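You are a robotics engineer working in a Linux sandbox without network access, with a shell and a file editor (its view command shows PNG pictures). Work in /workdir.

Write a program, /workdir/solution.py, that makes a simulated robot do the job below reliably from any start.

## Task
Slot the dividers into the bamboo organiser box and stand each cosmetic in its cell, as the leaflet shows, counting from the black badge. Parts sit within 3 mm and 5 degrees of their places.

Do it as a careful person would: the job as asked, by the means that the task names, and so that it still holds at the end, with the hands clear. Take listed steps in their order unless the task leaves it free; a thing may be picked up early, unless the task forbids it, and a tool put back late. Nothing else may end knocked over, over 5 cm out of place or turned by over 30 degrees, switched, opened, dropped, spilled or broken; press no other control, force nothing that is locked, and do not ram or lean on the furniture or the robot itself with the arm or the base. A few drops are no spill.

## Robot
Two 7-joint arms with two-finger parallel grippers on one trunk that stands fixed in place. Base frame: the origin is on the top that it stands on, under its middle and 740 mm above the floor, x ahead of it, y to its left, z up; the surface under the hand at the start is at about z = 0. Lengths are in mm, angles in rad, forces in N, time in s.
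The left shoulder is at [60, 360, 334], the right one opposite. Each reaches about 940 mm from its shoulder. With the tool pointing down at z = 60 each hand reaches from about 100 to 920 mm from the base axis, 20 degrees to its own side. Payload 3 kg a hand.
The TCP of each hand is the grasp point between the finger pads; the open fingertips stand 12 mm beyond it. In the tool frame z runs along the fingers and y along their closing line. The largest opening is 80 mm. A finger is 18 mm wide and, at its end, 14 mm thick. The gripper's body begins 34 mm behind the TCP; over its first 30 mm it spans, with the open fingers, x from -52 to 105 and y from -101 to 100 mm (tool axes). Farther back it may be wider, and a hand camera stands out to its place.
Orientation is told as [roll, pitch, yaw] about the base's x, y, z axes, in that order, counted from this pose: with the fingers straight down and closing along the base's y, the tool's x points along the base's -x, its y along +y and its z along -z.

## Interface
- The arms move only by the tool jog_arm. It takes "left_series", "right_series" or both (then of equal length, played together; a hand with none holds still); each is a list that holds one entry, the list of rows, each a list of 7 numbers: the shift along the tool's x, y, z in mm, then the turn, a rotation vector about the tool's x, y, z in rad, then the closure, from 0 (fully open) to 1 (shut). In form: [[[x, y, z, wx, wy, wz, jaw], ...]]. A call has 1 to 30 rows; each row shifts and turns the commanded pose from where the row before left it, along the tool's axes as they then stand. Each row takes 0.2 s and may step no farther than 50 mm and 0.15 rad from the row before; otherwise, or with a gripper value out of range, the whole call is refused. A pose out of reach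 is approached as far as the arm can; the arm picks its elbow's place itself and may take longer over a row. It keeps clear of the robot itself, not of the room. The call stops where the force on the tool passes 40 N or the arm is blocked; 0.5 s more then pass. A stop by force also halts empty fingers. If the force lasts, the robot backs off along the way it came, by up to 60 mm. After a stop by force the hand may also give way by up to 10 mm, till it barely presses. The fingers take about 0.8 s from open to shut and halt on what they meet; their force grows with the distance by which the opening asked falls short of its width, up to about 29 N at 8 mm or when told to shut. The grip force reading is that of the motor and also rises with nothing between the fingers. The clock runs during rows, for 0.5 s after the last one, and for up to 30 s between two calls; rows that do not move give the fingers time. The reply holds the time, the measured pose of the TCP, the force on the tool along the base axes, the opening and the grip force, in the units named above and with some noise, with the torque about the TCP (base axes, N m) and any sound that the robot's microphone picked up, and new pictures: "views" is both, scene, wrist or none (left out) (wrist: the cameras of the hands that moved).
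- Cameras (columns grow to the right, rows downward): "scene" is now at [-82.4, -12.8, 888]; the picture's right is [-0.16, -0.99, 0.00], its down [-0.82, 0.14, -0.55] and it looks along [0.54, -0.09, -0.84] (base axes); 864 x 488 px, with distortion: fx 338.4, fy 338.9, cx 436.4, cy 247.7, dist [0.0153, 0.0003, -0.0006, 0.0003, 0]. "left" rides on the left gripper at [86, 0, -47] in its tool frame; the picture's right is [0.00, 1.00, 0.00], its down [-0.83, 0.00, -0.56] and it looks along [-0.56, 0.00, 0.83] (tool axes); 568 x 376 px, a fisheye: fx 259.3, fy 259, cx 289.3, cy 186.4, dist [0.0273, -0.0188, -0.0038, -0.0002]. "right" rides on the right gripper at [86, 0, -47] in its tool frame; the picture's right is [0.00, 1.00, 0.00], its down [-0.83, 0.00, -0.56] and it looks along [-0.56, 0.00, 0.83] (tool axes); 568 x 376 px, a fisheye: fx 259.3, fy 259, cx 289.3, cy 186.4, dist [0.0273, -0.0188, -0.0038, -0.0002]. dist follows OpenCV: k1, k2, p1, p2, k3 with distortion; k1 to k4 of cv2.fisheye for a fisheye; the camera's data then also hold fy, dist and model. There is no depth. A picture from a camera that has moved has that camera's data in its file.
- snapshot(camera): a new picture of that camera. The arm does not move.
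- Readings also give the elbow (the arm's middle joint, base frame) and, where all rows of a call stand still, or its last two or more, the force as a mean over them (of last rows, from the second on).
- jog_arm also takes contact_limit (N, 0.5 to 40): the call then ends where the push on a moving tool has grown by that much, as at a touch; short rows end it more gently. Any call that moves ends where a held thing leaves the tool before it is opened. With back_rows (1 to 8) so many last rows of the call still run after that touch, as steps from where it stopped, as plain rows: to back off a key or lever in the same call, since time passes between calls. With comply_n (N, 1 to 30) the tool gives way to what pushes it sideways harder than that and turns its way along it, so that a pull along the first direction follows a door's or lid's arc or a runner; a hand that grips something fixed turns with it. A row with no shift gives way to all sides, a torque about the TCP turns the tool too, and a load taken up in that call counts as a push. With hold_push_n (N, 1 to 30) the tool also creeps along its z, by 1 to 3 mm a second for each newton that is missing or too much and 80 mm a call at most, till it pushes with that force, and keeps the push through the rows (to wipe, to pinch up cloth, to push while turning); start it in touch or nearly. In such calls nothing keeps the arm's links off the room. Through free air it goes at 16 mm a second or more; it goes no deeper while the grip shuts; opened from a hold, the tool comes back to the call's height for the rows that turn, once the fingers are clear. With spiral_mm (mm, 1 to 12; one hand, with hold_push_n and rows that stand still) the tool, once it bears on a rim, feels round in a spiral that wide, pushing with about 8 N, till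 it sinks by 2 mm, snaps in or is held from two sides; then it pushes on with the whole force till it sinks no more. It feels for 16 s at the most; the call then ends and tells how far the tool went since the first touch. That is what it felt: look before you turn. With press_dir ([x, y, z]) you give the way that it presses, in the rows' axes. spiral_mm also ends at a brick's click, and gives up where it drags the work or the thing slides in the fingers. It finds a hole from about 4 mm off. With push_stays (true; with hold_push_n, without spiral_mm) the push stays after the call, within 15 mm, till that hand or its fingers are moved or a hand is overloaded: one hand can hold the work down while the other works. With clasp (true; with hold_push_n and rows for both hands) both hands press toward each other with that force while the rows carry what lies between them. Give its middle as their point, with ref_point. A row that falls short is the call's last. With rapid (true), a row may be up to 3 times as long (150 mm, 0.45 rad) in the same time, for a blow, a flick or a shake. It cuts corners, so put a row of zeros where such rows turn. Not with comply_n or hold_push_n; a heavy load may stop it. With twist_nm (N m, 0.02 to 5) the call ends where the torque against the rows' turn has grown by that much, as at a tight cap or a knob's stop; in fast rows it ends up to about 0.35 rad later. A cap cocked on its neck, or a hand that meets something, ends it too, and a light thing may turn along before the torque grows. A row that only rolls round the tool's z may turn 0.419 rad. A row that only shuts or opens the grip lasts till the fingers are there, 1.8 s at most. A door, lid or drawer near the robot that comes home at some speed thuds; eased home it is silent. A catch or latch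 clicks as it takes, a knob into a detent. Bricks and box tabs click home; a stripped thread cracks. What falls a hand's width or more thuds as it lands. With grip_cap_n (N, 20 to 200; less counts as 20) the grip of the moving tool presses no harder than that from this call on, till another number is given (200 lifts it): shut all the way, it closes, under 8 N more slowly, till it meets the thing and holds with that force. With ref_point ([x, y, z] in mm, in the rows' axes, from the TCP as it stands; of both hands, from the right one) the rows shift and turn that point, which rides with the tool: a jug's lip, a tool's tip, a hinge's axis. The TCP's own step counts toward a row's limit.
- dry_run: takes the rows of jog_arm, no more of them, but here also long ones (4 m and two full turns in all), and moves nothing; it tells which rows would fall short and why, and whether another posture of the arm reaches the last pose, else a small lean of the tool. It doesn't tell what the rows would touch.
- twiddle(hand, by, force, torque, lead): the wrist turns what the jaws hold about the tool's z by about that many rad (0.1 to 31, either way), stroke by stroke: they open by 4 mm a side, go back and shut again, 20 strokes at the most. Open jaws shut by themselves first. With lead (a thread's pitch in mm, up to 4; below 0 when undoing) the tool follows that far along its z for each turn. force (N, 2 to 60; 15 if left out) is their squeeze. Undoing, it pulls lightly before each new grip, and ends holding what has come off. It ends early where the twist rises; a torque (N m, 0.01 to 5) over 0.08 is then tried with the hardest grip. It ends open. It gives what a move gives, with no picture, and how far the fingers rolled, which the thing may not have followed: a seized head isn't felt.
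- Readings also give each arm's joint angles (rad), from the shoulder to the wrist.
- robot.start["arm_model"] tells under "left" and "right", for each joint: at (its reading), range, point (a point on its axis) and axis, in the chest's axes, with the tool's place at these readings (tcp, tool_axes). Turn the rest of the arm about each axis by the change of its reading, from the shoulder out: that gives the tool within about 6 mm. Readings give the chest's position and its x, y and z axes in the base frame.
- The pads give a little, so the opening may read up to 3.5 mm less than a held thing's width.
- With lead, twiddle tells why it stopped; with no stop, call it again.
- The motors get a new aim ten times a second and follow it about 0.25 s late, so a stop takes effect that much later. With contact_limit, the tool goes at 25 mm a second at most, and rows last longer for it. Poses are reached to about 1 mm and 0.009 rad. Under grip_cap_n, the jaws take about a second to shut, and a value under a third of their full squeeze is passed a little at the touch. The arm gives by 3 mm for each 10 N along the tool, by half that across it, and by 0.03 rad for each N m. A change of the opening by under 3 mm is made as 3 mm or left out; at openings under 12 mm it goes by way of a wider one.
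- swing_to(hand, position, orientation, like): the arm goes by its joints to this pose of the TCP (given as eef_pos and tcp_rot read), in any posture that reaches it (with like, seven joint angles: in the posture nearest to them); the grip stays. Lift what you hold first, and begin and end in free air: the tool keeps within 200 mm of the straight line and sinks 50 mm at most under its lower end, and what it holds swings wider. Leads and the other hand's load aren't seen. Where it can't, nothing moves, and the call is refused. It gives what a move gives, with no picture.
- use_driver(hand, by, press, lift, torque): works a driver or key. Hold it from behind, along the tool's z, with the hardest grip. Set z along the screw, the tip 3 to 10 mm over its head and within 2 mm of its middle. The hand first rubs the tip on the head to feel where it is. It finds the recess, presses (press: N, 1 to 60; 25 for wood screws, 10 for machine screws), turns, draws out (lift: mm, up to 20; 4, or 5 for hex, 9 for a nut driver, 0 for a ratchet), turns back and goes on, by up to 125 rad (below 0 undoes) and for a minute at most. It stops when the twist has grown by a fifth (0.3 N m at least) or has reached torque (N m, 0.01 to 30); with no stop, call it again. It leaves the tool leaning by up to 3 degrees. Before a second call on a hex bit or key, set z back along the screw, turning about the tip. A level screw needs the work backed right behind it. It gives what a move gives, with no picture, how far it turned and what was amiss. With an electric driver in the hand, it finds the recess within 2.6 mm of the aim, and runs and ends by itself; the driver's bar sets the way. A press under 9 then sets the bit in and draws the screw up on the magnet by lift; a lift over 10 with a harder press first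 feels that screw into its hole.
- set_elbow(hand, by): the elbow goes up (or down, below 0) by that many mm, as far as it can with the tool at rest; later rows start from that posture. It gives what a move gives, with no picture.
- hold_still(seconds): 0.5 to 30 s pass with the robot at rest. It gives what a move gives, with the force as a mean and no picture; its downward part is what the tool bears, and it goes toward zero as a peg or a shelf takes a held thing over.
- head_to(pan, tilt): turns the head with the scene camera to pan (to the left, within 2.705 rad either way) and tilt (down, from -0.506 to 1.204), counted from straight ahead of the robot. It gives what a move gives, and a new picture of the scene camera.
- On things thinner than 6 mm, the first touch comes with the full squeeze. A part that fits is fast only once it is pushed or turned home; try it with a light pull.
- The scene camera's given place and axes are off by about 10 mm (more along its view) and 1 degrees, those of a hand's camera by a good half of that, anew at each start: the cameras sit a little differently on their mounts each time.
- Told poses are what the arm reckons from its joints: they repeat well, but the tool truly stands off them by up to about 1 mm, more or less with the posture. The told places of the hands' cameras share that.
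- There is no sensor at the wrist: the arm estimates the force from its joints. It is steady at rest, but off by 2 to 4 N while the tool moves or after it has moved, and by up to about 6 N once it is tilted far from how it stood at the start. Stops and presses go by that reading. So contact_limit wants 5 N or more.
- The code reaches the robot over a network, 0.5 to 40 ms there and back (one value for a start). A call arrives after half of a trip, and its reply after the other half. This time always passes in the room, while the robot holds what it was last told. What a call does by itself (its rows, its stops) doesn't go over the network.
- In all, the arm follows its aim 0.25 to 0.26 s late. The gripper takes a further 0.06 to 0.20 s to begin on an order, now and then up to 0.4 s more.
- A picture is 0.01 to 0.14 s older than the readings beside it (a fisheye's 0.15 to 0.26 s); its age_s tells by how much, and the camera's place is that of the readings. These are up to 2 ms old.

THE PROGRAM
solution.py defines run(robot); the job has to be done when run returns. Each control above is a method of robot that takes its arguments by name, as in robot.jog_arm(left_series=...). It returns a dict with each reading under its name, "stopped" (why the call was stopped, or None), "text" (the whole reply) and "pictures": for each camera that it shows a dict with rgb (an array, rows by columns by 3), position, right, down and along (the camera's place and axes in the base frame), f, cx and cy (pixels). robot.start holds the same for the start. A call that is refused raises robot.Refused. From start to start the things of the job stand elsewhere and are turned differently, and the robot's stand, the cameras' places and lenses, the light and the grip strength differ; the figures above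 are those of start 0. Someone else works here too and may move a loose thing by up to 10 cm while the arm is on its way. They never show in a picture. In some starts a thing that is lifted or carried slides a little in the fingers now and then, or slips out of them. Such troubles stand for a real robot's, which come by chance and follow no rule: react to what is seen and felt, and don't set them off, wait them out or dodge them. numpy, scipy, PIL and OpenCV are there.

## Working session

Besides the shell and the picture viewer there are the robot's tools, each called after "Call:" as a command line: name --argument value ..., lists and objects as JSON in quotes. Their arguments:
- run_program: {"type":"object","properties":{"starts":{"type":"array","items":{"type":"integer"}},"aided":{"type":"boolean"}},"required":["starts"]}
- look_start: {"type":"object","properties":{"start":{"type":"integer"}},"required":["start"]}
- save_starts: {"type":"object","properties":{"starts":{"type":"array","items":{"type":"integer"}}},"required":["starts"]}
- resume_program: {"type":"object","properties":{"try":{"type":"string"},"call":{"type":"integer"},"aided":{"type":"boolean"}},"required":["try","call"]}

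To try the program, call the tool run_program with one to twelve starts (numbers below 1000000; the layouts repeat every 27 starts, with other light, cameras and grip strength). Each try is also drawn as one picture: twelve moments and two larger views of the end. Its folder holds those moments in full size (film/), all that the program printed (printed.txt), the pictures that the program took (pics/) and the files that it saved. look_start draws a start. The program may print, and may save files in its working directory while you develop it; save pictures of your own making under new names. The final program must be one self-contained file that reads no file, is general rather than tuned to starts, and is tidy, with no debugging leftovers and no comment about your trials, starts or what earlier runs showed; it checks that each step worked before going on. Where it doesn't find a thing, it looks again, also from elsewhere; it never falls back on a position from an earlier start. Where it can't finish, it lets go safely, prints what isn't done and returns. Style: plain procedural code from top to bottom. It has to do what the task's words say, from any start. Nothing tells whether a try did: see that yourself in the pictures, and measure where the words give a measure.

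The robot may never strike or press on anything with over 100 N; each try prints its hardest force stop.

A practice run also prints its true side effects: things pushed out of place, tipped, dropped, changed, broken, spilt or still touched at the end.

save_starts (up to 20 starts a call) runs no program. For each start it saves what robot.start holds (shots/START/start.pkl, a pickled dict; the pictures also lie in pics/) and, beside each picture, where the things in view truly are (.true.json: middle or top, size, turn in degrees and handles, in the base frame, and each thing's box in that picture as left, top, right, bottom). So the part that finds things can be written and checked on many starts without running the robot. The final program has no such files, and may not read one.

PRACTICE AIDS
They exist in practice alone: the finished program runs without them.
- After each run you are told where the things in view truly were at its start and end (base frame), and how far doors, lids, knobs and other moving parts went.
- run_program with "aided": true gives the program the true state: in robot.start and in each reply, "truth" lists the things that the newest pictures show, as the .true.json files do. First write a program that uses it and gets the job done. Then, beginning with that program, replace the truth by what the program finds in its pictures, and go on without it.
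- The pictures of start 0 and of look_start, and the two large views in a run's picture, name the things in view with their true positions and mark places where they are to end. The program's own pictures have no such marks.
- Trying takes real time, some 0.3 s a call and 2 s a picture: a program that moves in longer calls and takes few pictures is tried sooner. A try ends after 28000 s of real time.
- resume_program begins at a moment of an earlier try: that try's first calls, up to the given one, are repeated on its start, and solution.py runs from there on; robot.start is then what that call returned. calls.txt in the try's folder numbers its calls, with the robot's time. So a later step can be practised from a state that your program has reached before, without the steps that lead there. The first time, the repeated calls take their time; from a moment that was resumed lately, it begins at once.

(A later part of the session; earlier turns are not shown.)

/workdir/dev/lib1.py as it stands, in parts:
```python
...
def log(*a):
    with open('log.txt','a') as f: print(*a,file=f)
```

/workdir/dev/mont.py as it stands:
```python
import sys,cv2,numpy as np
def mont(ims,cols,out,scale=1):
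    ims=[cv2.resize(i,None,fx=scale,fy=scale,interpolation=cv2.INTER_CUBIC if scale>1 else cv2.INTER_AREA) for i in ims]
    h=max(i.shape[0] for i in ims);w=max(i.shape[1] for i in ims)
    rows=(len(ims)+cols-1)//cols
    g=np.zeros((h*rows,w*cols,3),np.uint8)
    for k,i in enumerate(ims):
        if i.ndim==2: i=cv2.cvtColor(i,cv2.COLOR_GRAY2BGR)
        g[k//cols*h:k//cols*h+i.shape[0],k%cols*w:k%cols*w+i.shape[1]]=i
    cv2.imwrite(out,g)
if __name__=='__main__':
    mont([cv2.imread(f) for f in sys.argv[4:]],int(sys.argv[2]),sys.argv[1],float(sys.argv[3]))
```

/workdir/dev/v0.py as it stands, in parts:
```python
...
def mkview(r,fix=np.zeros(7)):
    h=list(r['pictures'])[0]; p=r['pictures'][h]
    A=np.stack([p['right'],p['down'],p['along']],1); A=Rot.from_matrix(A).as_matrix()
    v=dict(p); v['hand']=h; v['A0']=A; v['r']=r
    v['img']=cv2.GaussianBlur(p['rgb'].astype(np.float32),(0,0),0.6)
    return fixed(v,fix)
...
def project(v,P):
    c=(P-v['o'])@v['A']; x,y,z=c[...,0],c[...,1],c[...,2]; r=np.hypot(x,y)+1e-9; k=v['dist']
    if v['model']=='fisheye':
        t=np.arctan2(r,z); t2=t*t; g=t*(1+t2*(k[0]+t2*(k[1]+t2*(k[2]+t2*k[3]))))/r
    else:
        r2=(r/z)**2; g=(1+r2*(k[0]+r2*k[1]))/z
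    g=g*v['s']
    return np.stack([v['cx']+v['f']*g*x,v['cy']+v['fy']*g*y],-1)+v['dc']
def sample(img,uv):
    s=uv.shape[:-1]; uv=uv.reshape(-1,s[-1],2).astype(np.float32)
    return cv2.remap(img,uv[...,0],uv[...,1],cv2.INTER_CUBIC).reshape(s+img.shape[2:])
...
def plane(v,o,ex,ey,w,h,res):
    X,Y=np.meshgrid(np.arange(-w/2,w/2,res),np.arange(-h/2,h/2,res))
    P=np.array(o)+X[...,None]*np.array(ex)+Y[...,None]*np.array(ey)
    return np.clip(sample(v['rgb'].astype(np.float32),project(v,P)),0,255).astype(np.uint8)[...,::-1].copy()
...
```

```bash
cd /workdir; L=runs/007_start0/log.txt; head -3 $L | cut -c1-900; grep RES $L | sed 's/\.0\b//g' | cut -c1-220; grep -E 'joint angles|allow' $L; tail -120 $L | grep -E '^[0-9]' | cut -c1-120 | tail -22; python3 dev/mont.py dev/m.png 3 0.75 $(ls runs/007_start0/pics/*.png | tail -9)
```

```text
{'stopped': None, 'text': 'right hand would fall short: row 2, 3 (row 2: the arm is stretched; short by 350.0 mm and 0.0 rad; another posture of the arm reaches the last pose)', 'right hand would fall short': 'row 2, 3 (row 2: the arm is stretched; short by 350.0 mm and 0.0 rad; another posture of the arm reaches the last pose)', 'truth': [{'name': 'bamboo organiser box', 'centre': [560.0, -100.0, 29.0], 'size': [168.0, 128.0, 42.0], 'yaw': 90.0, 'tilt': 0, 'foot_top_z': [8.0, 50.0]}, {'name': 'long divider', 'centre': [620.0, -330.0, 26.0], 'size': [155.0, 4.0, 36.0], 'yaw': 90.0, 'tilt': 0, 'foot_top_z': [8.0, 44.0]}, {'name': 'long divider', 'centre': [565.0, -330.0, 26.0], 'size': [155.0, 4.0, 36.0], 'yaw': 90.0, 'tilt': 0, 'foot_top_z': [8.0, 44.0]}, {'name': 'short divider', 'centre': [505.0, -330.0, 26.0], 'size': [115.0, 4.0, 36.0], 'yaw': 90.0, 'tilt': 0, 'foot_top_z': [8.0, 44.
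{'stopped': None, 'text': 'every row is in reach', 'every row is in reach': '', 'truth': [{'name': 'bamboo organiser box', 'centre': [560.0, -100.0, 29.0], 'size': [168.0, 128.0, 42.0], 'yaw': 90.0, 'tilt': 0, 'foot_top_z': [8.0, 50.0]}, {'name': 'long divider', 'centre': [620.0, -330.0, 26.0], 'size': [155.0, 4.0, 36.0], 'yaw': 90.0, 'tilt': 0, 'foot_top_z': [8.0, 44.0]}, {'name': 'long divider', 'centre': [565.0, -330.0, 26.0], 'size': [155.0, 4.0, 36.0], 'yaw': 90.0, 'tilt': 0, 'foot_top_z': [8.0, 44.0]}, {'name': 'short divider', 'centre': [505.0, -330.0, 26.0], 'size': [115.0, 4.0, 36.0], 'yaw': 90.0, 'tilt': 0, 'foot_top_z': [8.0, 44.0]}, {'name': 'short divider', 'centre': [450.0, -330.0, 26.0], 'size': [115.0, 4.0, 36.0], 'yaw': 90.0, 'tilt': 0, 'foot_top_z': [8.0, 44.0]}, {'name': 'short divider', 'centre': [395.0, -330.0, 26.0], 'size': [115.0, 4.0, 36.0], 'yaw': 90.0, 'tilt': 
{'stopped': None, 'text': 'right hand would fall short: row 2 (row 2: the arm would meet the other arm; short by 103.0 mm and 0.0 rad; no clear posture reaches the last pose from here)', 'right hand would fall short': 'row 2 (row 2: the arm would meet the other arm; short by 103.0 mm and 0.0 rad; no clear posture reaches the last pose from here)', 'truth': [{'name': 'bamboo organiser box', 'centre': [560.0, -100.0, 29.0], 'size': [168.0, 128.0, 42.0], 'yaw': 90.0, 'tilt': 0, 'foot_top_z': [8.0, 50.0]}, {'name': 'long divider', 'centre': [620.0, -330.0, 26.0], 'size': [155.0, 4.0, 36.0], 'yaw': 90.0, 'tilt': 0, 'foot_top_z': [8.0, 44.0]}, {'name': 'long divider', 'centre': [565.0, -330.0, 26.0], 'size': [155.0, 4.0, 36.0], 'yaw': 90.0, 'tilt': 0, 'foot_top_z': [8.0, 44.0]}, {'name': 'short divider', 'centre': [505.0, -330.0, 26.0], 'size': [115.0, 4.0, 36.0], 'yaw': 90.0, 'tilt': 0, 'foot
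  RES (0, 1) [579.7, -100, 88.2] [580.7, -99.9, 47.3] [2.2, -0.9, 0.1] [0.19, 0.21, -0.02] [('ba', [560, -100, 29], 90, 0), ('lo', [580, -100, 32], 90, 0)]
  RES (0, 2) [580.2, -98, 87.8] [580.4, -98.6, 72.6] [3.3, -0.8, -3] [0.09, 0.33, 0.02] [('ba', [560, -100, 29], 90, 0), ('lo', [580, -96, 58], 90, 10)]
  RES (0, 3) [579.9, -97.6, 87.8] [580.8, -97.6, 65.7] [1.6, 0.8, 0] [-0.11, 0.12, 0.01] [('ba', [560, -100, 29], 90, 0), ('lo', [581, -94, 51], 90, 14)]
  RES (0, -1) [579.8, -100.9, 88.4] [579.7, -101.3, 64.5] [0.2, -0.3, -0.7] [0, 0.07, -0.04] [('ba', [560, -100, 29], 90, 0), ('lo', [580, -98, 50], 90, 14)]
  RES (0, -2) [579.5, -102.6, 88.1] [579.4, -102.2, 64.5] [3.6, 1.4, 1.3] [0.02, 0.26, 0.03] [('ba', [560, -100, 29], 90, 0), ('lo', [579, -99, 50], 90, 14)]
  RES (0, -3) [579.9, -103.2, 88.1] [580.1, -102.8, 64.3] [0.6, 2.3, 2] [-0.08, 0.08, -0.02] [('ba', [560, -101, 29], 90, 0), ('lo', [580, -100, 50], 90, 14)]
  RES (1, 0) [580.5, -100.5, 87.9] [580.7, -100.4, 64.6] [2.1, -1.5, -0.9] [0.28, 0.25, -0.07] [('ba', [560, -101, 29], 90, 0), ('lo', [580, -97, 50], 90, 14)]
  RES (2, 0) [581.6, -100.3, 87.9] [582.7, -99.8, 64.5] [1, -1.5, -0.5] [0.17, 0.09, 0.02] [('ba', [560, -101, 29], 90, 0), ('lo', [583, -97, 50], 90, 14)]
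  RES (3, 0) [582.8, -100.4, 88] [583.5, -100.3, 64.5] [3.2, -0.8, 0.1] [0.13, 0.38, -0.01] [('ba', [560, -101, 29], 90, 0), ('lo', [583, -97, 50], 90, 14)]
  RES (-2, 0) [577.9, -100, 87.7] [577.7, -100.3, 64.5] [2.6, -0.2, 1.7] [0.14, 0.21, -0.11] [('ba', [560, -101, 29], 90, 0), ('lo', [578, -97, 50], 90, 14)]
  RES (-3, 0) [576.9, -100.1, 88.1] [577.2, -99.9, 64.7] [1.6, -0.9, 2.5] [-0.03, 0.15, -0.05] [('ba', [560, -101, 29], 90, 0), ('lo', [577, -97, 50], 90, 14)]
  RES (0, 0) [579.5, -100.3, 87.7] [580.6, -100.2, 64.7] [0.7, 0.9, -0.1] [-0.19, 0.2, -0.01] [('ba', [560, -101, 29], 90, 0), ('lo', [580, -97, 50], 90, 14)]
  RES (0, 0) [540.2, -100.6, 88.1] [540.2, -100.5, 47.3] [3.5, -1, 0.8] [0.07, 0.4, 0.01] [('ba', [560, -101, 29], 90, 0), ('lo', [580, -97, 50], 90, 14), ('lo', [540, -100, 32], 90, 0)]
  RES (1, 0) [561.5, -100.1, 87.9] [561, -100, 81.8] [1.2, 0.8, 2.6] [0.03, 0.23, 0.01] [('ba', [560, -101, 29], 90, 0), ('lo', [581, -96, 50], 90, 14), ('lo', [540, -100, 32], 90, 0), ('sh', [561, -100, 67], 0, 0)]
  RES (2, 0) [562, -100.3, 88.7] [562.6, -99.2, 82.7] [3.2, 0.5, 0.3] [0, 0.3, 0] [('ba', [560, -101, 29], 90, 0), ('lo', [582, -96, 50], 89, 15), ('lo', [540, -100, 32], 90, 0), ('sh', [563, -99, 68], 0, 0)]
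  RES (3, 0) [563.1, -100.3, 88.3] [564, -99.9, 82.4] [1.9, -0.6, 0.7] [0.17, 0.17, 0.03] [('ba', [560, -101, 29], 90, 0), ('lo', [584, -96, 50], 88, 14), ('lo', [540, -100, 32], 90, 0), ('sh', [564, -100, 68], 0, 0)]
  RES (-1, 0) [558.7, -99.9, 88.1] [559.1, -100, 76.8] [3.6, -1.3, 1.6] [0.09, 0.24, -0.04] [('ba', [560, -101, 29], 90, 0), ('lo', [579, -96, 50], 90, 14), ('lo', [540, -100, 32], 90, 0), ('sh', [559, -100, 62], 0, 0)]
  RES (-2, 0) [558.1, -99.6, 87.6] [558.3, -100.2, 76.8] [2.1, -0.9, 2.9] [0.1, 0.14, 0.03] [('ba', [559, -101, 29], 90, 0), ('lo', [579, -96, 50], 90, 14), ('lo', [539, -100, 32], 90, 0), ('sh', [559, -100, 62], 0, 0)]
  RES (-3, 0) [557.4, -99.6, 87.9] [557.6, -99.8, 77] [1.9, -0.5, 1.4] [0.17, 0.18, 0.01] [('ba', [558, -101, 29], 90, 0), ('lo', [578, -96, 50], 90, 14), ('lo', [538, -100, 32], 90, 0), ('sh', [558, -100, 62], 0, 0)]
  RES (0, 1) [559.5, -99.1, 87.9] [560.4, -99.1, 82.3] [3.6, 1.1, -1.4] [-0.1, 0.37, 0.04] [('ba', [558, -101, 29], 90, 0), ('lo', [581, -96, 50], 88, 14), ('lo', [538, -100, 32], 90, 0), ('sh', [560, -99, 67], 0, 1)]
  RES (0, 2) [560.2, -98.3, 87.7] [560.8, -98.2, 83.2] [0.7, -0.4, -0.7] [0.12, 0.19, 0.11] [('ba', [558, -101, 29], 90, 0), ('lo', [581, -96, 50], 88, 14), ('lo', [538, -100, 32], 90, 0), ('sh', [561, -98, 68], 0, 1)]
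  RES (0, 3) [560, -96.7, 87.7] [560.8, -96.7, 83.5] [2.4, -0.2, -0.7] [-0.05, 0.21, 0.05] [('ba', [558, -101, 29], 90, 0), ('lo', [581, -96, 50], 88, 14), ('lo', [538, -100, 32], 90, 0), ('sh', [561, -97, 68], 0, 1)]
  RES (0, -2) [560.2, -101.5, 87.2] [560.2, -101.7, 81.4] [0.4, -0.2, -1] [0.02, 0.03, 0.11] [('ba', [558, -101, 29], 90, 0), ('lo', [582, -96, 50], 87, 14), ('lo', [538, -101, 32], 90, 0), ('sh', [561, -101, 67], 0, 2)]
  RES (0, -3) [560.1, -102.8, 88.3] [560.4, -102.8, 83.7] [1.5, 1, -1.8] [-0.01, 0.26, 0.14] [('ba', [558, -101, 29], 90, 0), ('lo', [582, -96, 50], 87, 14), ('lo', [538, -101, 32], 90, 0), ('sh', [561, -103, 69], 0, 2)]
  RES (0, 0) [559.7, -99.8, 87.8] [560, -99.9, 80.6] [2.3, -0.4, 0.7] [0.12, 0.18, 0.02] [('ba', [558, -101, 29], 90, 0), ('lo', [582, -96, 50], 87, 14), ('lo', [538, -100, 32], 90, 0), ('sh', [560, -100, 66], 0, 2)]
  RES push [560.6, -191.9, 52.8] [1.8, -6.1, 3.6] [('ba', [558, -95, 29], 90, 0), ('lo', [580, -90, 50], 87, 17), ('lo', [539, -94, 32], 90, 0), ('sh', [557, -94, 59], 0, 13)]
left_joint angles: [1.58, 0.387, -0.901, 2.204, 1.618, 0.803, -2.08]
right_joint angles: [0.873, 0.113, -0.466, 2.478, 1.4, 0.768, -2.33]
left joints allow a turn about the tool's z of: [1.571, -4.014]
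left_joint angles: [2.8, -0.759, -2.051, 2.204, 0.255, 0.113, -2.922]
right_joint angles: [0.614, 0.021, -0.157, 2.585, 1.431, 0.698, -0.777]
left joints allow a turn about the tool's z of: [1.745, -5.236]
left_joint angles: [1.206, 0.286, -0.407, 2.251, 1.632, 0.593, -0.586]
right_joint angles: [2.145, -0.773, -1.817, 2.491, 0.101, 0.255, -3.068]
left joints allow a turn about the tool's z of: [2.967, -2.618]
150.4 right [ 480. -100.  170.] err [ 0.1 -0.6 -0.2] [ 0.004 -0.002  0.003] F [0.9, 0.0, -0.4] gap 40.0 0.1 []
152.7 left [480. -30. 240.] err [ 0.   0.2 -0.2] [-0.004 -0.003  0.002] F [1.1, 0.4, 1.9] gap 49.9 0.1 []
155.8 left [480. -72. 198.] err [0.2 0.8 0.1] [-0.004 -0.003  0.002] F [1.8, 1.3, 1.5] gap 49.9 0.1 []
157.0 left [480.   0. 270.] err [-0.4  0.3 -0.7] [-0.006 -0.003  0.002] F [0.9, 1.1, 1.6] gap 49.9 0.1 []
159.7 left [480. 250. 300.] err [ 0.7 -0.7  0. ] [-0.004 -0.003  0.002] F [1.5, 1.5, 1.8] gap 49.9 0.0 []
163.6 right [ 480. -200.  250.] err [-0.2 -1.1  0.6] [ 0.003 -0.001  0.001] F [1.9, -0.5, -1.6] gap 40.0 0.1 []
164.3 right [ 480. -200.  250.] err [-0.2 -0.7  0.4] [ 0.003 -0.001  0.003] F [1.9, -0.4, -1.6] gap 40.0 0.0 []
168.4 left [480. 250. 300.] err [ 0.  -0.5  0. ] [-0.    -0.005 -0.   ] F [0.7, 1.1, 0.5] gap 49.9 0.0 []
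170.1 right [ 443. -100.  170.] err [ 0.1 -0.3  0.4] [ 0.004 -0.001 -0.004] F [1.2, -1.8, 1.0] gap 40.0 0.1 []
172.8 left [517.   0. 260.] err [-0.3 -0.1  0. ] [0.    0.002 0.004] F [0.5, 0.5, 1.5] gap 49.9 0.1 []
178.3 left [517.  -83.  173.5] err [0.1 0.3 0.5] [0.    0.002 0.002] F [0.5, 1.0, 1.3] gap 49.9 0.0 []
179.5 left [517.   0. 260.] err [ 0.1  0.2 -0.5] [ 0.001 -0.003  0.002] F [0.4, 1.2, 0.8] gap 49.9 0.0 []
181.5 left [480. 250. 300.] err [-0.2 -0.2 -0.3] [-0.002 -0.004  0.002] F [-0.7, 0.4, -0.7] gap 49.9 0.1 []
183.2 right [ 480. -200.  250.] err [-0.1 -1.2  0.9] [-0.002  0.     0.   ] F [2.3, 0.3, -0.1] gap 40.0 0.0 []
188.3 right [ 480. -200.  250.] err [-0.6 -0.7 -0.1] [-0.     0.002  0.004] F [2.3, 0.3, 0.3] gap 40.0 0.0 []
193.4 left [480. 250. 300.] err [-0.3  0.2  0.3] [ 0.002 -0.004  0.002] F [-0.3, 1.8, -0.1] gap 49.9 0.1 []
196.2 right [ 517. -100.  170.] err [-0.4 -0.4  0.4] [-0.001 -0.     0.004] F [0.8, -1.3, 0.1] gap 40.0 0.1 []
198.1 left [443.   0. 260.] err [-0.4 -0.4  0.1] [ 0.005 -0.002 -0.002] F [0.7, -0.6, 1.0] gap 49.9 0.0 []
203.7 left [443.  -83.  173.5] err [ 0.3 -0.1 -0.3] [ 0.005 -0.002  0.   ] F [0.3, 0.7, 1.7] gap 49.9 0.0 []
204.9 left [443.   0. 260.] err [-0.4 -0.4  0.6] [ 0.003 -0.003  0.   ] F [1.2, 1.5, 1.5] gap 49.9 0.0 []
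207.6 left [480. 250. 300.] err [-0.1 -0.6  0.1] [-0.003 -0.003  0.003] F [-0.3, 0.8, 0.3] gap 49.9 0.1 []
209.3 right [ 480. -200.  250.] err [-0.1 -0.9 -0.5] [-0.002  0.002 -0.004] F [1.8, 2.2, 0.0] gap 40.0 0.0 []
```

View /workdir/dev/m.png

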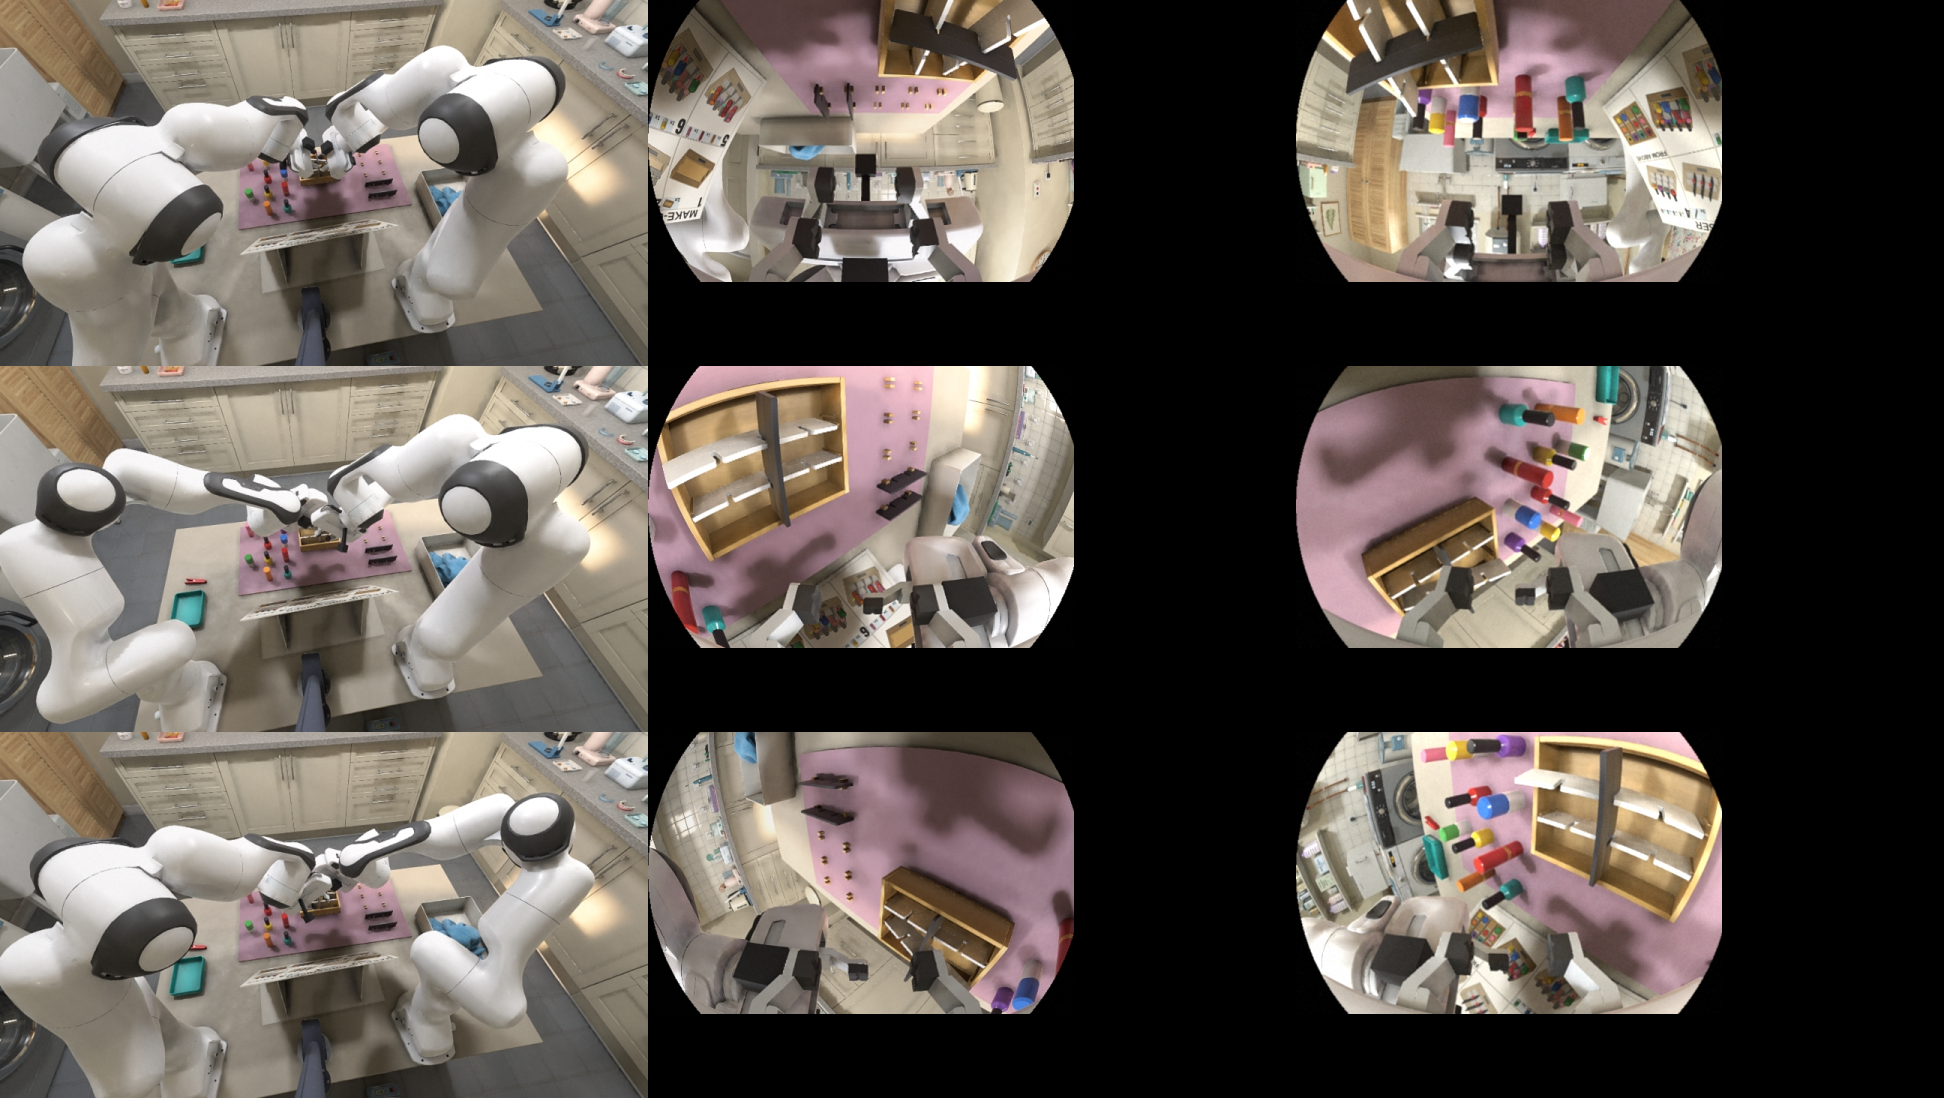

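```bash
cd /workdir; cat > dev/col.py <<'E'
import sys; sys.path.insert(0,'dev')
from v0 import *
cal=pickle.load(open('dev/cal.pkl','rb'))
names=['red','teal','purple','yellow','pink','red','orange','green','blue','yellow']
def sd(P,s):
    c,R,h,rho,_=s; q=np.abs((P-c)@R)-h; a=q[...,:2]+rho
    r=np.linalg.norm(np.maximum(a,0),axis=-1)+np.minimum(a.max(-1),0)-rho
    return np.hypot(np.maximum(r,0),np.maximum(q[...,2],0))+np.minimum(np.maximum(r,q[...,2]),0)
data=[]
rng=np.random.default_rng(0)
for s in (0,1,2,3,10,7):
    out=pickle.load(open(f'runs/006_start{s}/out.pkl','rb')); T=out[0]['truth']; SO=[]; k=0
    for t in T:
        c=np.array(t['centre']); R=Rot.from_euler('z',t['yaw'],degrees=True).as_matrix(); n=t['name']
        cyl=lambda r,a,b,l:(np.array([c[0],c[1],8+(a+b)/2]),R,np.array([r,r,(b-a)/2]),r,l)
        if 'box' in n: SO.append((c,R,np.array(t['size'])/2,0,'box')); bc,bR=c,R
        elif 'div' in n: SO.append((c,R,np.array(t['size'])/2,0,'white' if 'long' in n else 'black'))
        else:
            SO+={'n':[cyl(14.5,0,30,names[k]),cyl(8,30,74,'cap')],'l':[cyl(12,0,76,names[k])],'b':[cyl(14.3,0,28,'body'),cyl(14.3,28,61,names[k])]}[n[0]]; k+=1
    SO.append((bc+bR@[5,75,-25],bR,np.array([310,150,4]),0,'mat')); SO.append((bc+bR@[0,-110,-33],bR,np.array([400,12,4]),0,'table'))
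    for r in [r for r in out if r['tag']=='calib']+[[r for r in out if r['tag']==t][0] for t in('divhover','coshover')]:
        h=list(r['pictures'])[0]; v=mkview(r,cal[s,h])
        so=[x for x in SO if h=='right' or x[4] not in('white','black')]
        d=rng.normal(size=(40000,3)); d/=np.linalg.norm(d,axis=1)[:,None]; uv=project(v,v['o']+d)
        ok=(d@v['A'][:,2]>.5)&(uv[:,1]>3)&(uv[:,1]<245)&(np.abs(uv[:,0]-v['cx'])<250)&(d[:,2]<-.4); d=d[ok];uv=uv[ok]
        labs=[]
        for off in([.012,0,0],[-.012,0,0],[0,.012,0],[0,-.012,0]):
            e=d+v['A']@off; t=np.zeros(len(d))
            for i in range(22): D=np.array([sd(v['o']+e*t[:,None],x) for x in so]); t=np.minimum(t+D.min(0),2000)
            labs.append(np.where(D.min(0)<.5,D.argmin(0),-1))
        labs=np.array(labs); ok=(labs==labs[0]).all(0)&(labs[0]>=0); rgb=sample(v['img'],uv[None])[0]
        data.append((s,h,rgb[ok],np.array([so[i][4] for i in labs[0][ok]])))
pickle.dump(data,open('dev/col.pkl','wb'))
E
python3 dev/col.py; python3 -c "import matplotlib; print(matplotlib.__version__)"; cat > dev/t.py <<'E'
import pickle,numpy as np,cv2
data=pickle.load(open('dev/col.pkl','rb'))
A=np.full((800,1600,3),255,np.uint8)
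col=dict(red=(0,0,255),teal=(160,160,0),purple=(160,0,120),yellow=(0,210,220),pink=(170,60,255),orange=(0,130,255),green=(0,160,0),blue=(255,0,0),box=(40,80,110),white=(255,200,0),black=(0,0,0),cap=(70,70,70),body=(100,255,100),mat=(220,170,220),table=(150,150,150))
st={}
for s,h,rgb,l in data:
    m=np.median(rgb[l=='mat'],0); rgb=rgb.clip(0,255)
    hsv=cv2.cvtColor((rgb[None]/255).astype(np.float32),cv2.COLOR_RGB2HSV)[0]
    for c in col:
        k=np.where(l==c)[0][:60]; st.setdefault(c,[]).append(np.c_[hsv[k,:2],rgb[k].max(1)/m.max(),rgb[k,1]/m[1]])
        for i in k:
            a=np.radians(hsv[i,0]); cv2.circle(A,(int(400+390*hsv[i,1]*np.cos(a)),int(400-390*hsv[i,1]*np.sin(a))),1,col[c],-1)
            if c in('white','black','cap','body','mat','table','pink'):
                g=lambda x:np.log((x[0]+8)*(x[2]+8))/2-np.log(x[1]+8)
                cv2.circle(A,(int(1000+g(rgb[i])/g(m)*200),int(790-rgb[i,1]/m[1]*400)),1,col[c],-1)
cv2.imwrite('dev/m.png',A)
for c in st:
    x=np.vstack(st[c]); h0=np.degrees(np.angle(np.exp(1j*np.radians(x[:,0])).mean())); x[:,0]=(x[:,0]-h0+180)%360-180+h0
    print(c,[list(np.round(np.percentile(x[:,j],[4,50,96]),2).tolist()) for j in range(3)])
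E
python3 dev/t.py | sed -E 's/([0-9]\.[0-9]{2})[0-9]+/\1/g'
```

```text
red [[-7.5, -0.41, 14.38], [0.54, 0.67, 0.77], [0.5, 0.77, 1.24]]
teal [[164.1, 179.51, 191.73], [0.3, 0.48, 0.64], [0.32, 0.53, 0.92]]
purple [[-97.35, -79.2, -51.43], [0.37, 0.48, 0.56], [0.32, 0.6, 1.17]]
yellow [[28.43, 39.58, 58.3], [0.35, 0.67, 0.77], [0.49, 0.99, 1.6]]
pink [[-28.07, -12.85, 15.82], [0.24, 0.47, 0.54], [0.68, 1.0, 1.67]]
orange [[14.5, 21.04, 27.1], [0.55, 0.7, 0.79], [0.54, 0.88, 1.34]]
green [[113.18, 121.7, 131.62], [0.45, 0.52, 0.57], [0.64, 1.04, 1.11]]
blue [[-142.52, -134.39, -111.37], [0.29, 0.52, 0.7], [0.5, 0.81, 1.49]]
box [[16.7, 33.62, 39.16], [0.07, 0.42, 0.68], [0.22, 0.76, 1.5]]
white [[-177.26, -3.36, 42.09], [0.01, 0.07, 0.19], [0.69, 1.2, 1.98]]
black [[-100.96, -30.02, 25.0], [0.11, 0.17, 0.34], [0.21, 0.33, 0.61]]
cap [[-139.54, -16.05, 29.86], [0.06, 0.22, 0.58], [0.17, 0.27, 0.86]]
body [[-105.68, 7.86, 23.88], [0.06, 0.18, 0.33], [0.47, 0.74, 1.09]]
mat [[-74.65, -28.16, -7.22], [0.15, 0.2, 0.26], [0.6, 1.0, 1.28]]
table [[-85.19, -25.88, 34.69], [0.04, 0.17, 0.22], [0.98, 1.29, 1.58]]Traceback (most recent call last):
  File "<string>", line 1, in <module>
    import matplotlib; print(matplotlib.__version__)
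    ^^^^^^^^^^^^^^^^^
ModuleNotFoundError: No module named 'matplotlib'
```

View /workdir/dev/m.png

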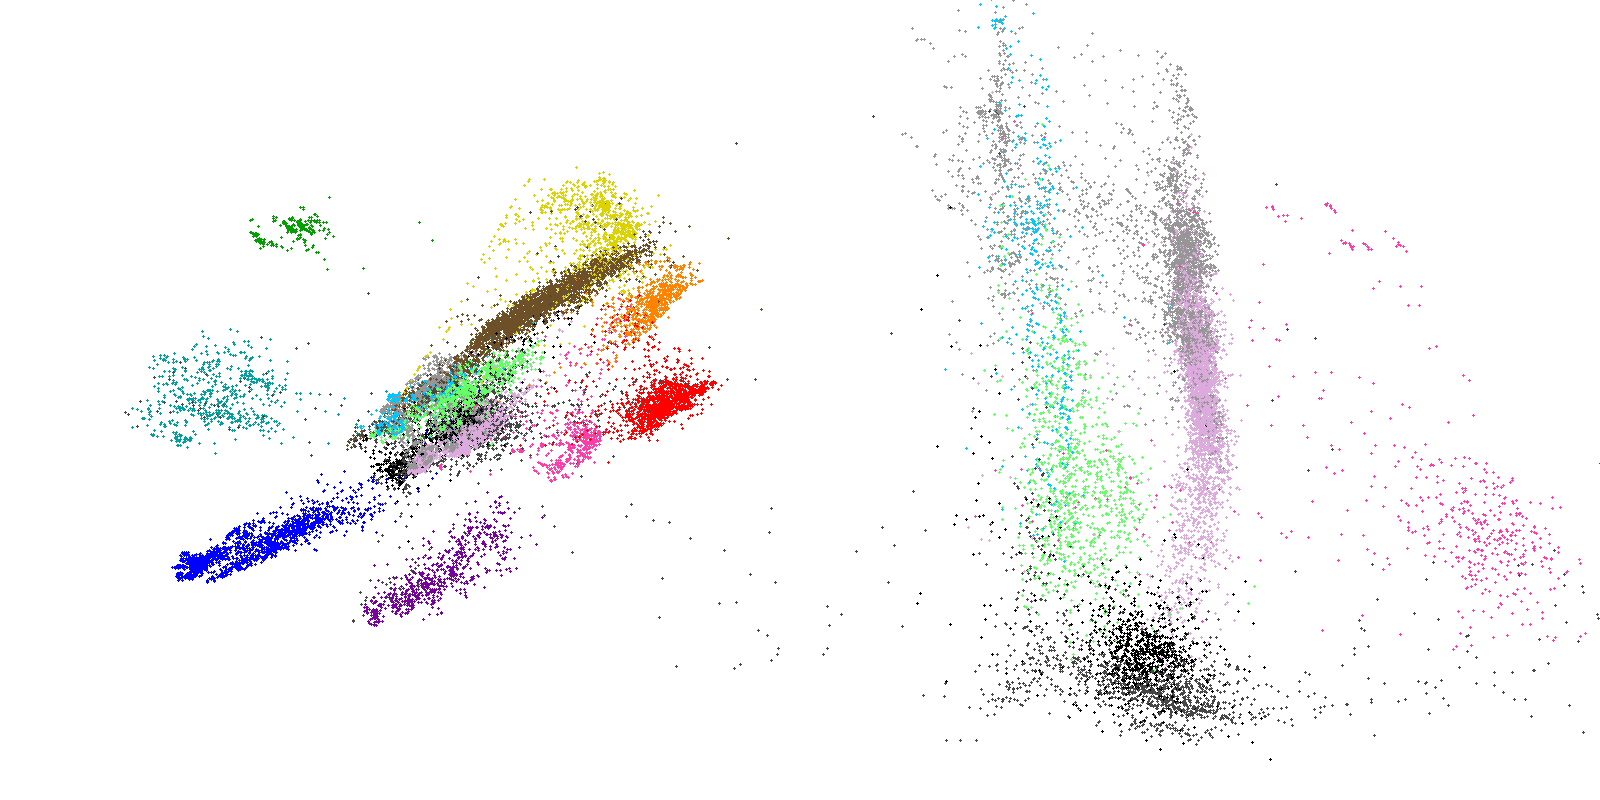

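```bash
cd /workdir; cat > dev/t.py <<'E'
import sys; sys.path.insert(0,'dev')
from v0 import *; from mont import mont
data=pickle.load(open('dev/col.pkl','rb'))
def ab(x):
    l=np.log(x.clip(0,255)+12); return np.stack([(l[...,0]+l[...,2])/2-l[...,1],(l[...,0]-l[...,2])/2],-1)
st={};ms=[]
for s,h,rgb,l in data:
    m=np.median(ab(rgb[l=='mat']),0); ms.append([*m,np.median(rgb[l=='mat'].mean(1))])
    for c in set(l): st.setdefault(c,[]).append(ab(rgb[l==c][:80])-m+[.15,.05])
print(np.round(np.percentile(ms,[0,50,100],axis=0),2).tolist())
for c in st:
    x=np.vstack(st[c]); print(c,np.round(np.percentile(x,[5,50,95],axis=0).T,2).tolist())
cal=pickle.load(open('dev/cal.pkl','rb'))
o4=pickle.load(open('runs/004_start0/out.pkl','rb'))
def ray(v,uv):
    f=least_squares(lambda x:project(v,v['o']+v['A']@[x[0],x[1],1])-uv,[0,0]).x; d=v['A']@[f[0],f[1],1]; return d/np.linalg.norm(d)
V=[mkview(o4[i],cal[0,'right']) for i in(7,8,9)]
def cost(x):
    ims=[plane(v,[x[0],-60,80],[0,1,0],[np.cos(x[1]),0,-np.sin(x[1])],300,140,1.5).astype(float).mean(2) for v in V]; ims=[(i-i.mean())/i.std() for i in ims]
    return -(ims[0]*ims[2]).mean()-(ims[1]*ims[2]).mean()
best=min(((cost((x,t)),x,t) for x in range(200,300,2) for t in np.radians(np.arange(44,80,2))));print(best,np.degrees(best[2]))
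_,x,t=best
a=plane(V[1],np.array([x,-80,80])-70*np.array([np.cos(t),0,-np.sin(t)]),[0,1,0],[np.cos(t),0,-np.sin(t)],640,400,.8)
b=plane(V[0],[480,-80,8],[0,1,0],[1,0,0],800,500,1)
ims=[a,b]
for s in(1,10):
    o=pickle.load(open(f'runs/006_start{s}/out.pkl','rb')); ims.append([r for r in o if r['tag']==('start' if s==1 else 'leaflet')][0]['pictures']['scene' if s==1 else 'right']['rgb'][:,:800,::-1].copy())
mont(ims,2,'dev/m.png')
E
python3 dev/t.py
```

```text
[[0.13, -0.02, 100.78], [0.16, 0.05, 140.82], [0.17, 0.09, 186.57]]
mat [[0.13, 0.15, 0.16], [0.03, 0.05, 0.1]]
cap [[-0.08, 0.1, 0.26], [-0.09, 0.06, 0.26]]
body [[0.02, 0.05, 0.1], [0.02, 0.09, 0.16]]
purple [[0.37, 0.47, 0.53], [-0.13, -0.06, 0.01]]
orange [[-0.13, 0.02, 0.12], [0.37, 0.51, 0.65]]
white [[-0.0, 0.03, 0.05], [-0.01, 0.04, 0.07]]
teal [[-0.44, -0.26, -0.14], [-0.4, -0.25, -0.14]]
green [[-0.68, -0.63, -0.51], [-0.04, -0.03, 0.02]]
red [[0.16, 0.47, 0.56], [0.32, 0.46, 0.64]]
pink [[0.11, 0.36, 0.4], [0.09, 0.21, 0.32]]
black [[0.02, 0.1, 0.14], [0.01, 0.04, 0.17]]
box [[-0.13, -0.07, 0.01], [0.03, 0.24, 0.43]]
yellow [[-0.44, -0.25, -0.05], [0.24, 0.49, 0.6]]
blue [[-0.0, 0.12, 0.19], [-0.52, -0.32, -0.14]]
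table [[-0.01, 0.14, 0.15], [0.03, 0.05, 0.08]]
(np.float64(-1.7685354037158996), 256, np.float64(1.0122909661567112)) 58.00000000000001
```

View /workdir/dev/m.png

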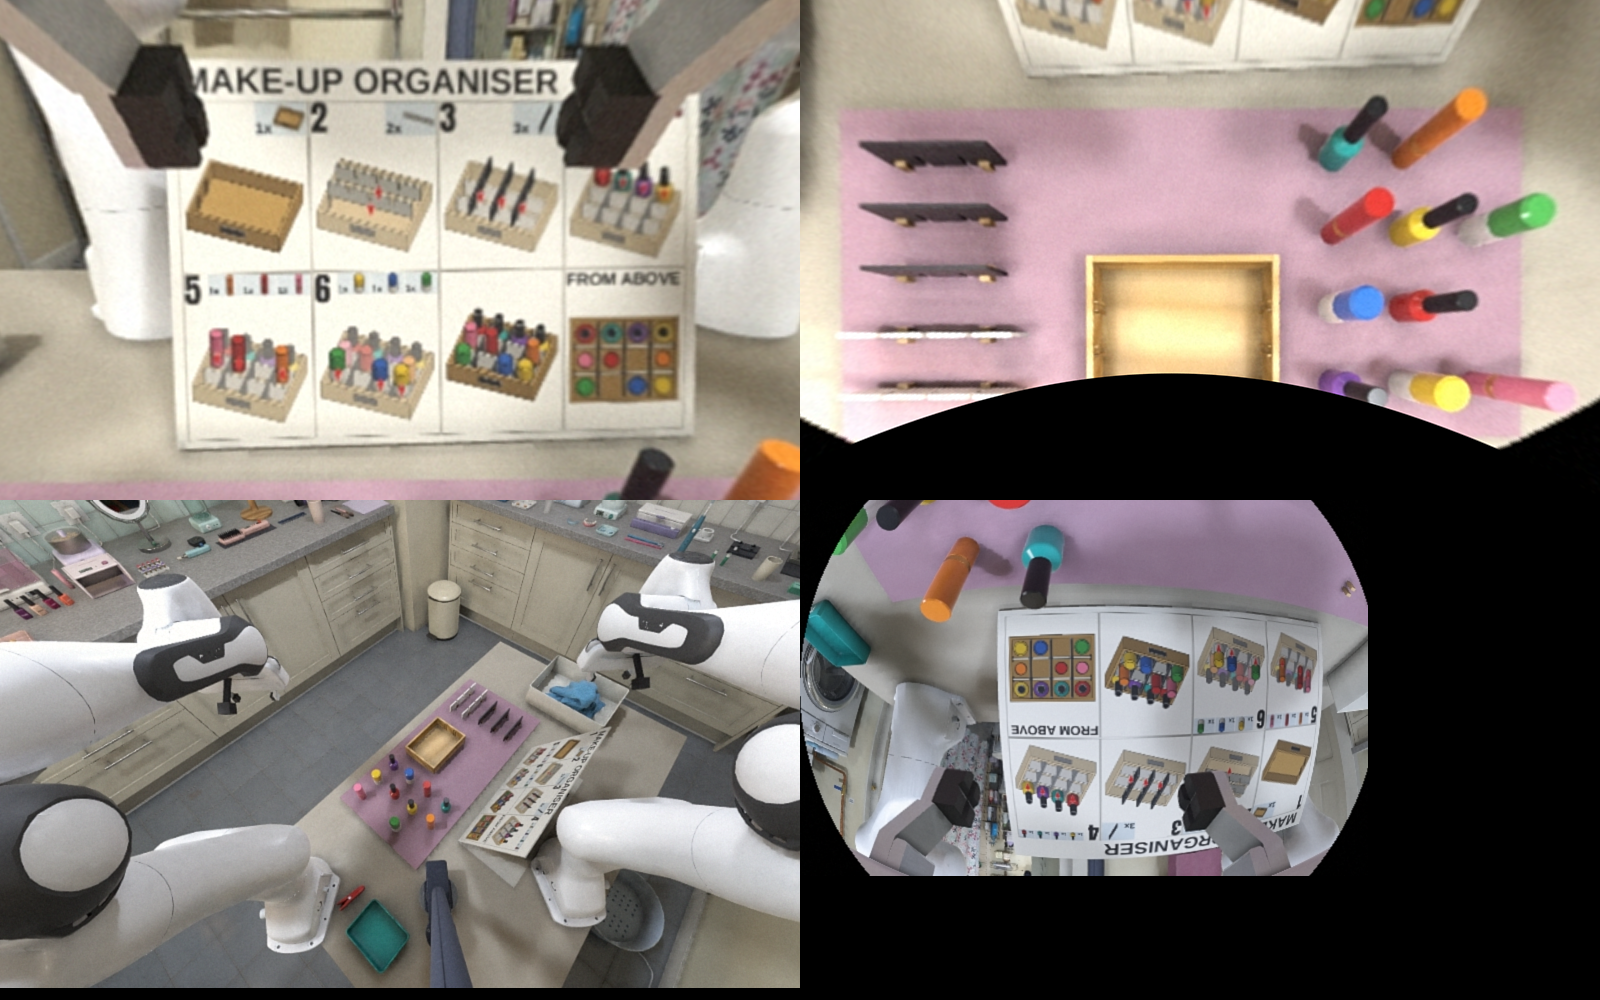

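```bash
cd /workdir; cat > dev/t.py <<'E'
import sys; sys.path.insert(0,'dev')
from v0 import *
data=pickle.load(open('dev/col.pkl','rb'))
st={};M=[]
for s,h,rgb,l in data: m=np.median(rgb[l=='mat'],0); M.append(m/m.mean())
M=np.median(M,0);print(M)
for s,h,rgb,l in data:
    m=np.median(rgb[l=='mat'],0); x=(rgb.clip(1,255)*M/m).astype(np.float32); hsv=cv2.cvtColor(x[None],cv2.COLOR_RGB2HSV)[0]
    for c in set(l): st.setdefault(c,[]).append(np.c_[hsv,x.min(1),((x[:,0]+x[:,2])/2-x[:,1])/x.mean(1)][l==c][:80])
for c in sorted(st):
    x=np.vstack(st[c]).astype(float); h0=np.degrees(np.angle(np.exp(1j*np.radians(x[:,0])).mean())); x[:,0]=(x[:,0]-h0+180)%360-180+h0
    print(c,np.round(np.percentile(x[:,0],[2,10,50,90,98])).tolist(),np.round(np.percentile(x[:,1:],[4,50,96],axis=0).T,2).tolist())
o=[]
for s in range(27):
    d=pickle.load(open(f'shots/{s}/start.pkl','rb'))
    for c,p in d['pictures'].items():
        x=cv2.blur(p['rgb'],(5,5)).reshape(-1,3).astype(float); v=x.mean(1)+1; a=((x[:,0]+x[:,2])/2-x[:,1])/v; b=(x[:,0]-x[:,2])/v
        k=(a>.1)&(a<.24)&(abs(b-.1)<.3)&(v>50); o.append([np.median(a[k]),np.median(b[k]),np.median(v[k]),k.sum(),p['f'] if c!='scene' else 260])
print(np.round(np.percentile(o,[0,10,50,90,100],axis=0),3))
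E
python3 dev/t.py; grep -v '  T' runs/006_start0/printed.txt | grep left | sed -n '1,50p' | sed -E 's/F .*gap//' | cut -c1-110 | awk 'NR%2==0 || /stopped/'
```

```text
[1.1122003 0.8896904 1.0002224]
black [-64.0, -51.0, -31.0, -3.0, 29.0] [[0.11, 0.17, 0.35], [0.24, 0.36, 0.65], [0.18, 0.3, 0.49], [0.04, 0.13, 0.18]]
blue [-143.0, -141.0, -134.0, -122.0, -106.0] [[0.3, 0.52, 0.69], [0.57, 0.87, 1.6], [0.31, 0.4, 0.69], [0.12, 0.19, 0.24]]
body [-57.0, -14.0, 9.0, 21.0, 26.0] [[0.06, 0.19, 0.33], [0.52, 0.82, 1.21], [0.4, 0.65, 1.08], [0.02, 0.07, 0.12]]
box [-66.0, 28.0, 33.0, 36.0, 39.0] [[0.06, 0.43, 0.68], [0.24, 0.85, 1.68], [0.1, 0.48, 1.17], [-0.07, -0.03, 0.03]]
cap [-178.0, -85.0, -18.0, 19.0, 39.0] [[0.04, 0.22, 0.58], [0.19, 0.3, 0.93], [0.14, 0.23, 0.58], [-0.17, 0.14, 0.4]]
green [111.0, 119.0, 124.0, 125.0, 126.0] [[0.45, 0.52, 0.56], [0.71, 1.16, 1.27], [0.35, 0.55, 0.63], [-0.85, -0.75, -0.63]]
mat [-42.0, -35.0, -30.0, -18.0, -1.0] [[0.17, 0.2, 0.25], [0.66, 1.11, 1.43], [0.5, 0.89, 1.16], [0.15, 0.17, 0.18]]
orange [13.0, 17.0, 21.0, 25.0, 28.0] [[0.56, 0.69, 0.79], [0.61, 0.99, 1.49], [0.17, 0.29, 0.49], [0.06, 0.17, 0.24]]
pink [-33.0, -21.0, -14.0, -1.0, 20.0] [[0.26, 0.47, 0.53], [0.78, 1.12, 1.85], [0.39, 0.58, 1.28], [0.15, 0.39, 0.44]]
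purple [-91.0, -89.0, -78.0, -59.0, -52.0] [[0.38, 0.48, 0.54], [0.35, 0.64, 1.25], [0.18, 0.34, 0.62], [0.4, 0.51, 0.58]]
red [-7.0, -4.0, -0.0, 5.0, 18.0] [[0.55, 0.67, 0.77], [0.56, 0.86, 1.4], [0.17, 0.28, 0.46], [0.23, 0.6, 0.74]]
table [-47.0, -35.0, -27.0, 29.0, 40.0] [[0.08, 0.18, 0.22], [1.1, 1.44, 1.74], [0.9, 1.18, 1.52], [-0.01, 0.15, 0.17]]
teal [164.0, 169.0, 181.0, 187.0, 191.0] [[0.3, 0.48, 0.62], [0.36, 0.59, 1.02], [0.18, 0.31, 0.46], [-0.45, -0.27, -0.14]]
white [-136.0, -30.0, 3.0, 22.0, 30.0] [[0.02, 0.08, 0.17], [0.8, 1.34, 2.2], [0.67, 1.23, 2.07], [0.0, 0.03, 0.06]]
yellow [26.0, 31.0, 40.0, 49.0, 60.0] [[0.36, 0.68, 0.76], [0.56, 1.1, 1.78], [0.18, 0.36, 0.97], [-0.32, -0.15, 0.01]]
[[ 1.03000e-01 -7.20000e-02  9.30000e+01  7.48000e+02  2.59300e+02]
 [ 1.50000e-01  6.00000e-03  1.23333e+02  1.31690e+04  2.59300e+02]
 [ 1.60000e-01  9.90000e-02  1.41667e+02  2.62330e+04  2.59300e+02]
 [ 1.75000e-01  1.84000e-01  1.67000e+02  4.56060e+04  2.60000e+02]
 [ 1.83000e-01  3.83000e-01  1.83667e+02  5.49560e+04  2.60000e+02]]
124.9 left [582.1 -77.2 150. ] err [-0.4 -0.8 -0.1] [-0.002  0.004  0.002]  80.0 0.1 []
131.8 left [ 579.8 -132.4  140. ] err [-0.5 -0.3 -0.1] [ 0.001 -0.001  0.002]  80.0 0.1 []
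136.9 left [540. 120. 125.] err [-0.4  0.4 -0.8] [-0.005 -0.002  0.   ]  55.0 0.0 []
139.0 left [540. 120.  76.] err [-0.4 -0.8 -1.1] [-0.002  0.001  0.   ]  55.0 0.0 []
141.4 left [540. 120. 167.] err [-0.8 -0.4 -0.1] [-0.001  0.001  0.   ]  16.6 29.1 []
144.5 left [ 520. -160.  127.] err [-0.5 -0.6 -0.1] [-0.003  0.    -0.001]  16.5 29.2 []
147.9 left [ 520. -160.   81.] err [-0.1 -0.4 -0.2] [-0.003  0.    -0.001]  26.6 0.1 []
151.4 left [390.  50. 125.] err [ 0.1 -0.5  0.3] [-0.004 -0.001 -0.001]  55.5 0.0 []
153.5 left [390.  50.  76.] err [ 0.4 -0.4  0.2] [-0.001  0.001 -0.001]  55.5 0.0 []
156.0 left [390.  50. 167.] err [-0.1 -0.2  0.7] [-0.001  0.001 -0.001]  16.1 28.8 []
158.8 left [ 520. -120.  127.] err [ 0.3 -0.5  1. ] [-0.003  0.    -0.001]  16.1 29.4 []
162.2 left [ 520. -120.   81.] err [ 0.5 -0.5  0.1] [-0.003  0.    -0.001]  26.1 0.1 []
165.3 left [615.  50. 125.] err [ 0.7 -0.5  0.6] [-0.004  0.001 -0.001]  55.0 0.1 []
167.4 left [615.  50.  76.] err [ 0.7 -0.3  0.4] [-0.003  0.    -0.001]  55.0 0.1 []
170.1 left [615.  50. 167.] err [ 0.8 -0.3  1.3] [-0.003  0.003 -0.001]  16.2 28.9 []
174.0 left [520. -80. 127.] err [ 1.1 -0.5  1.1] [-0.003  0.    -0.001]  16.2 28.8 []
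177.5 left [520. -80.  81.] err [0.9 0.  0.9] [-0.003  0.    -0.001]  26.2 0.0 []
180.8 left [465. 120. 125.] err [ 1.  -0.1  1.5] [-0.004  0.001 -0.001]  55.2 0.0 []
182.9 left [465. 120.  76.] err [ 0.1 -0.1  1.1] [-0.001  0.001 -0.002]  55.2 0.0 []
185.3 left [465. 120. 167.] err [0.2 0.2 1.5] [-0.002  0.002  0.   ]  16.1 30.1 []
187.8 left [520. -40. 127.] err [0.6 0.2 1.7] [-0.003  0.    -0.002]  16.1 28.8 []
191.2 left [520. -40.  81.] err [0.4 0.4 1. ] [-0.003 -0.     0.   ]  26.1 0.1 []
194.7 left [615. 190. 125.] err [ 0.2 -0.2  0.8] [-0.004  0.001  0.   ]  55.0 0.0 []
196.8 left [615. 190.  78.] err [ 1.  -0.9  0.8] [-0.003  0.    -0.002]  55.0 0.2 []
199.2 left [615. 190. 169.] err [-0.1 -0.1  1.3] [-0.001  0.001 -0.002]  23.1 28.7 []
```

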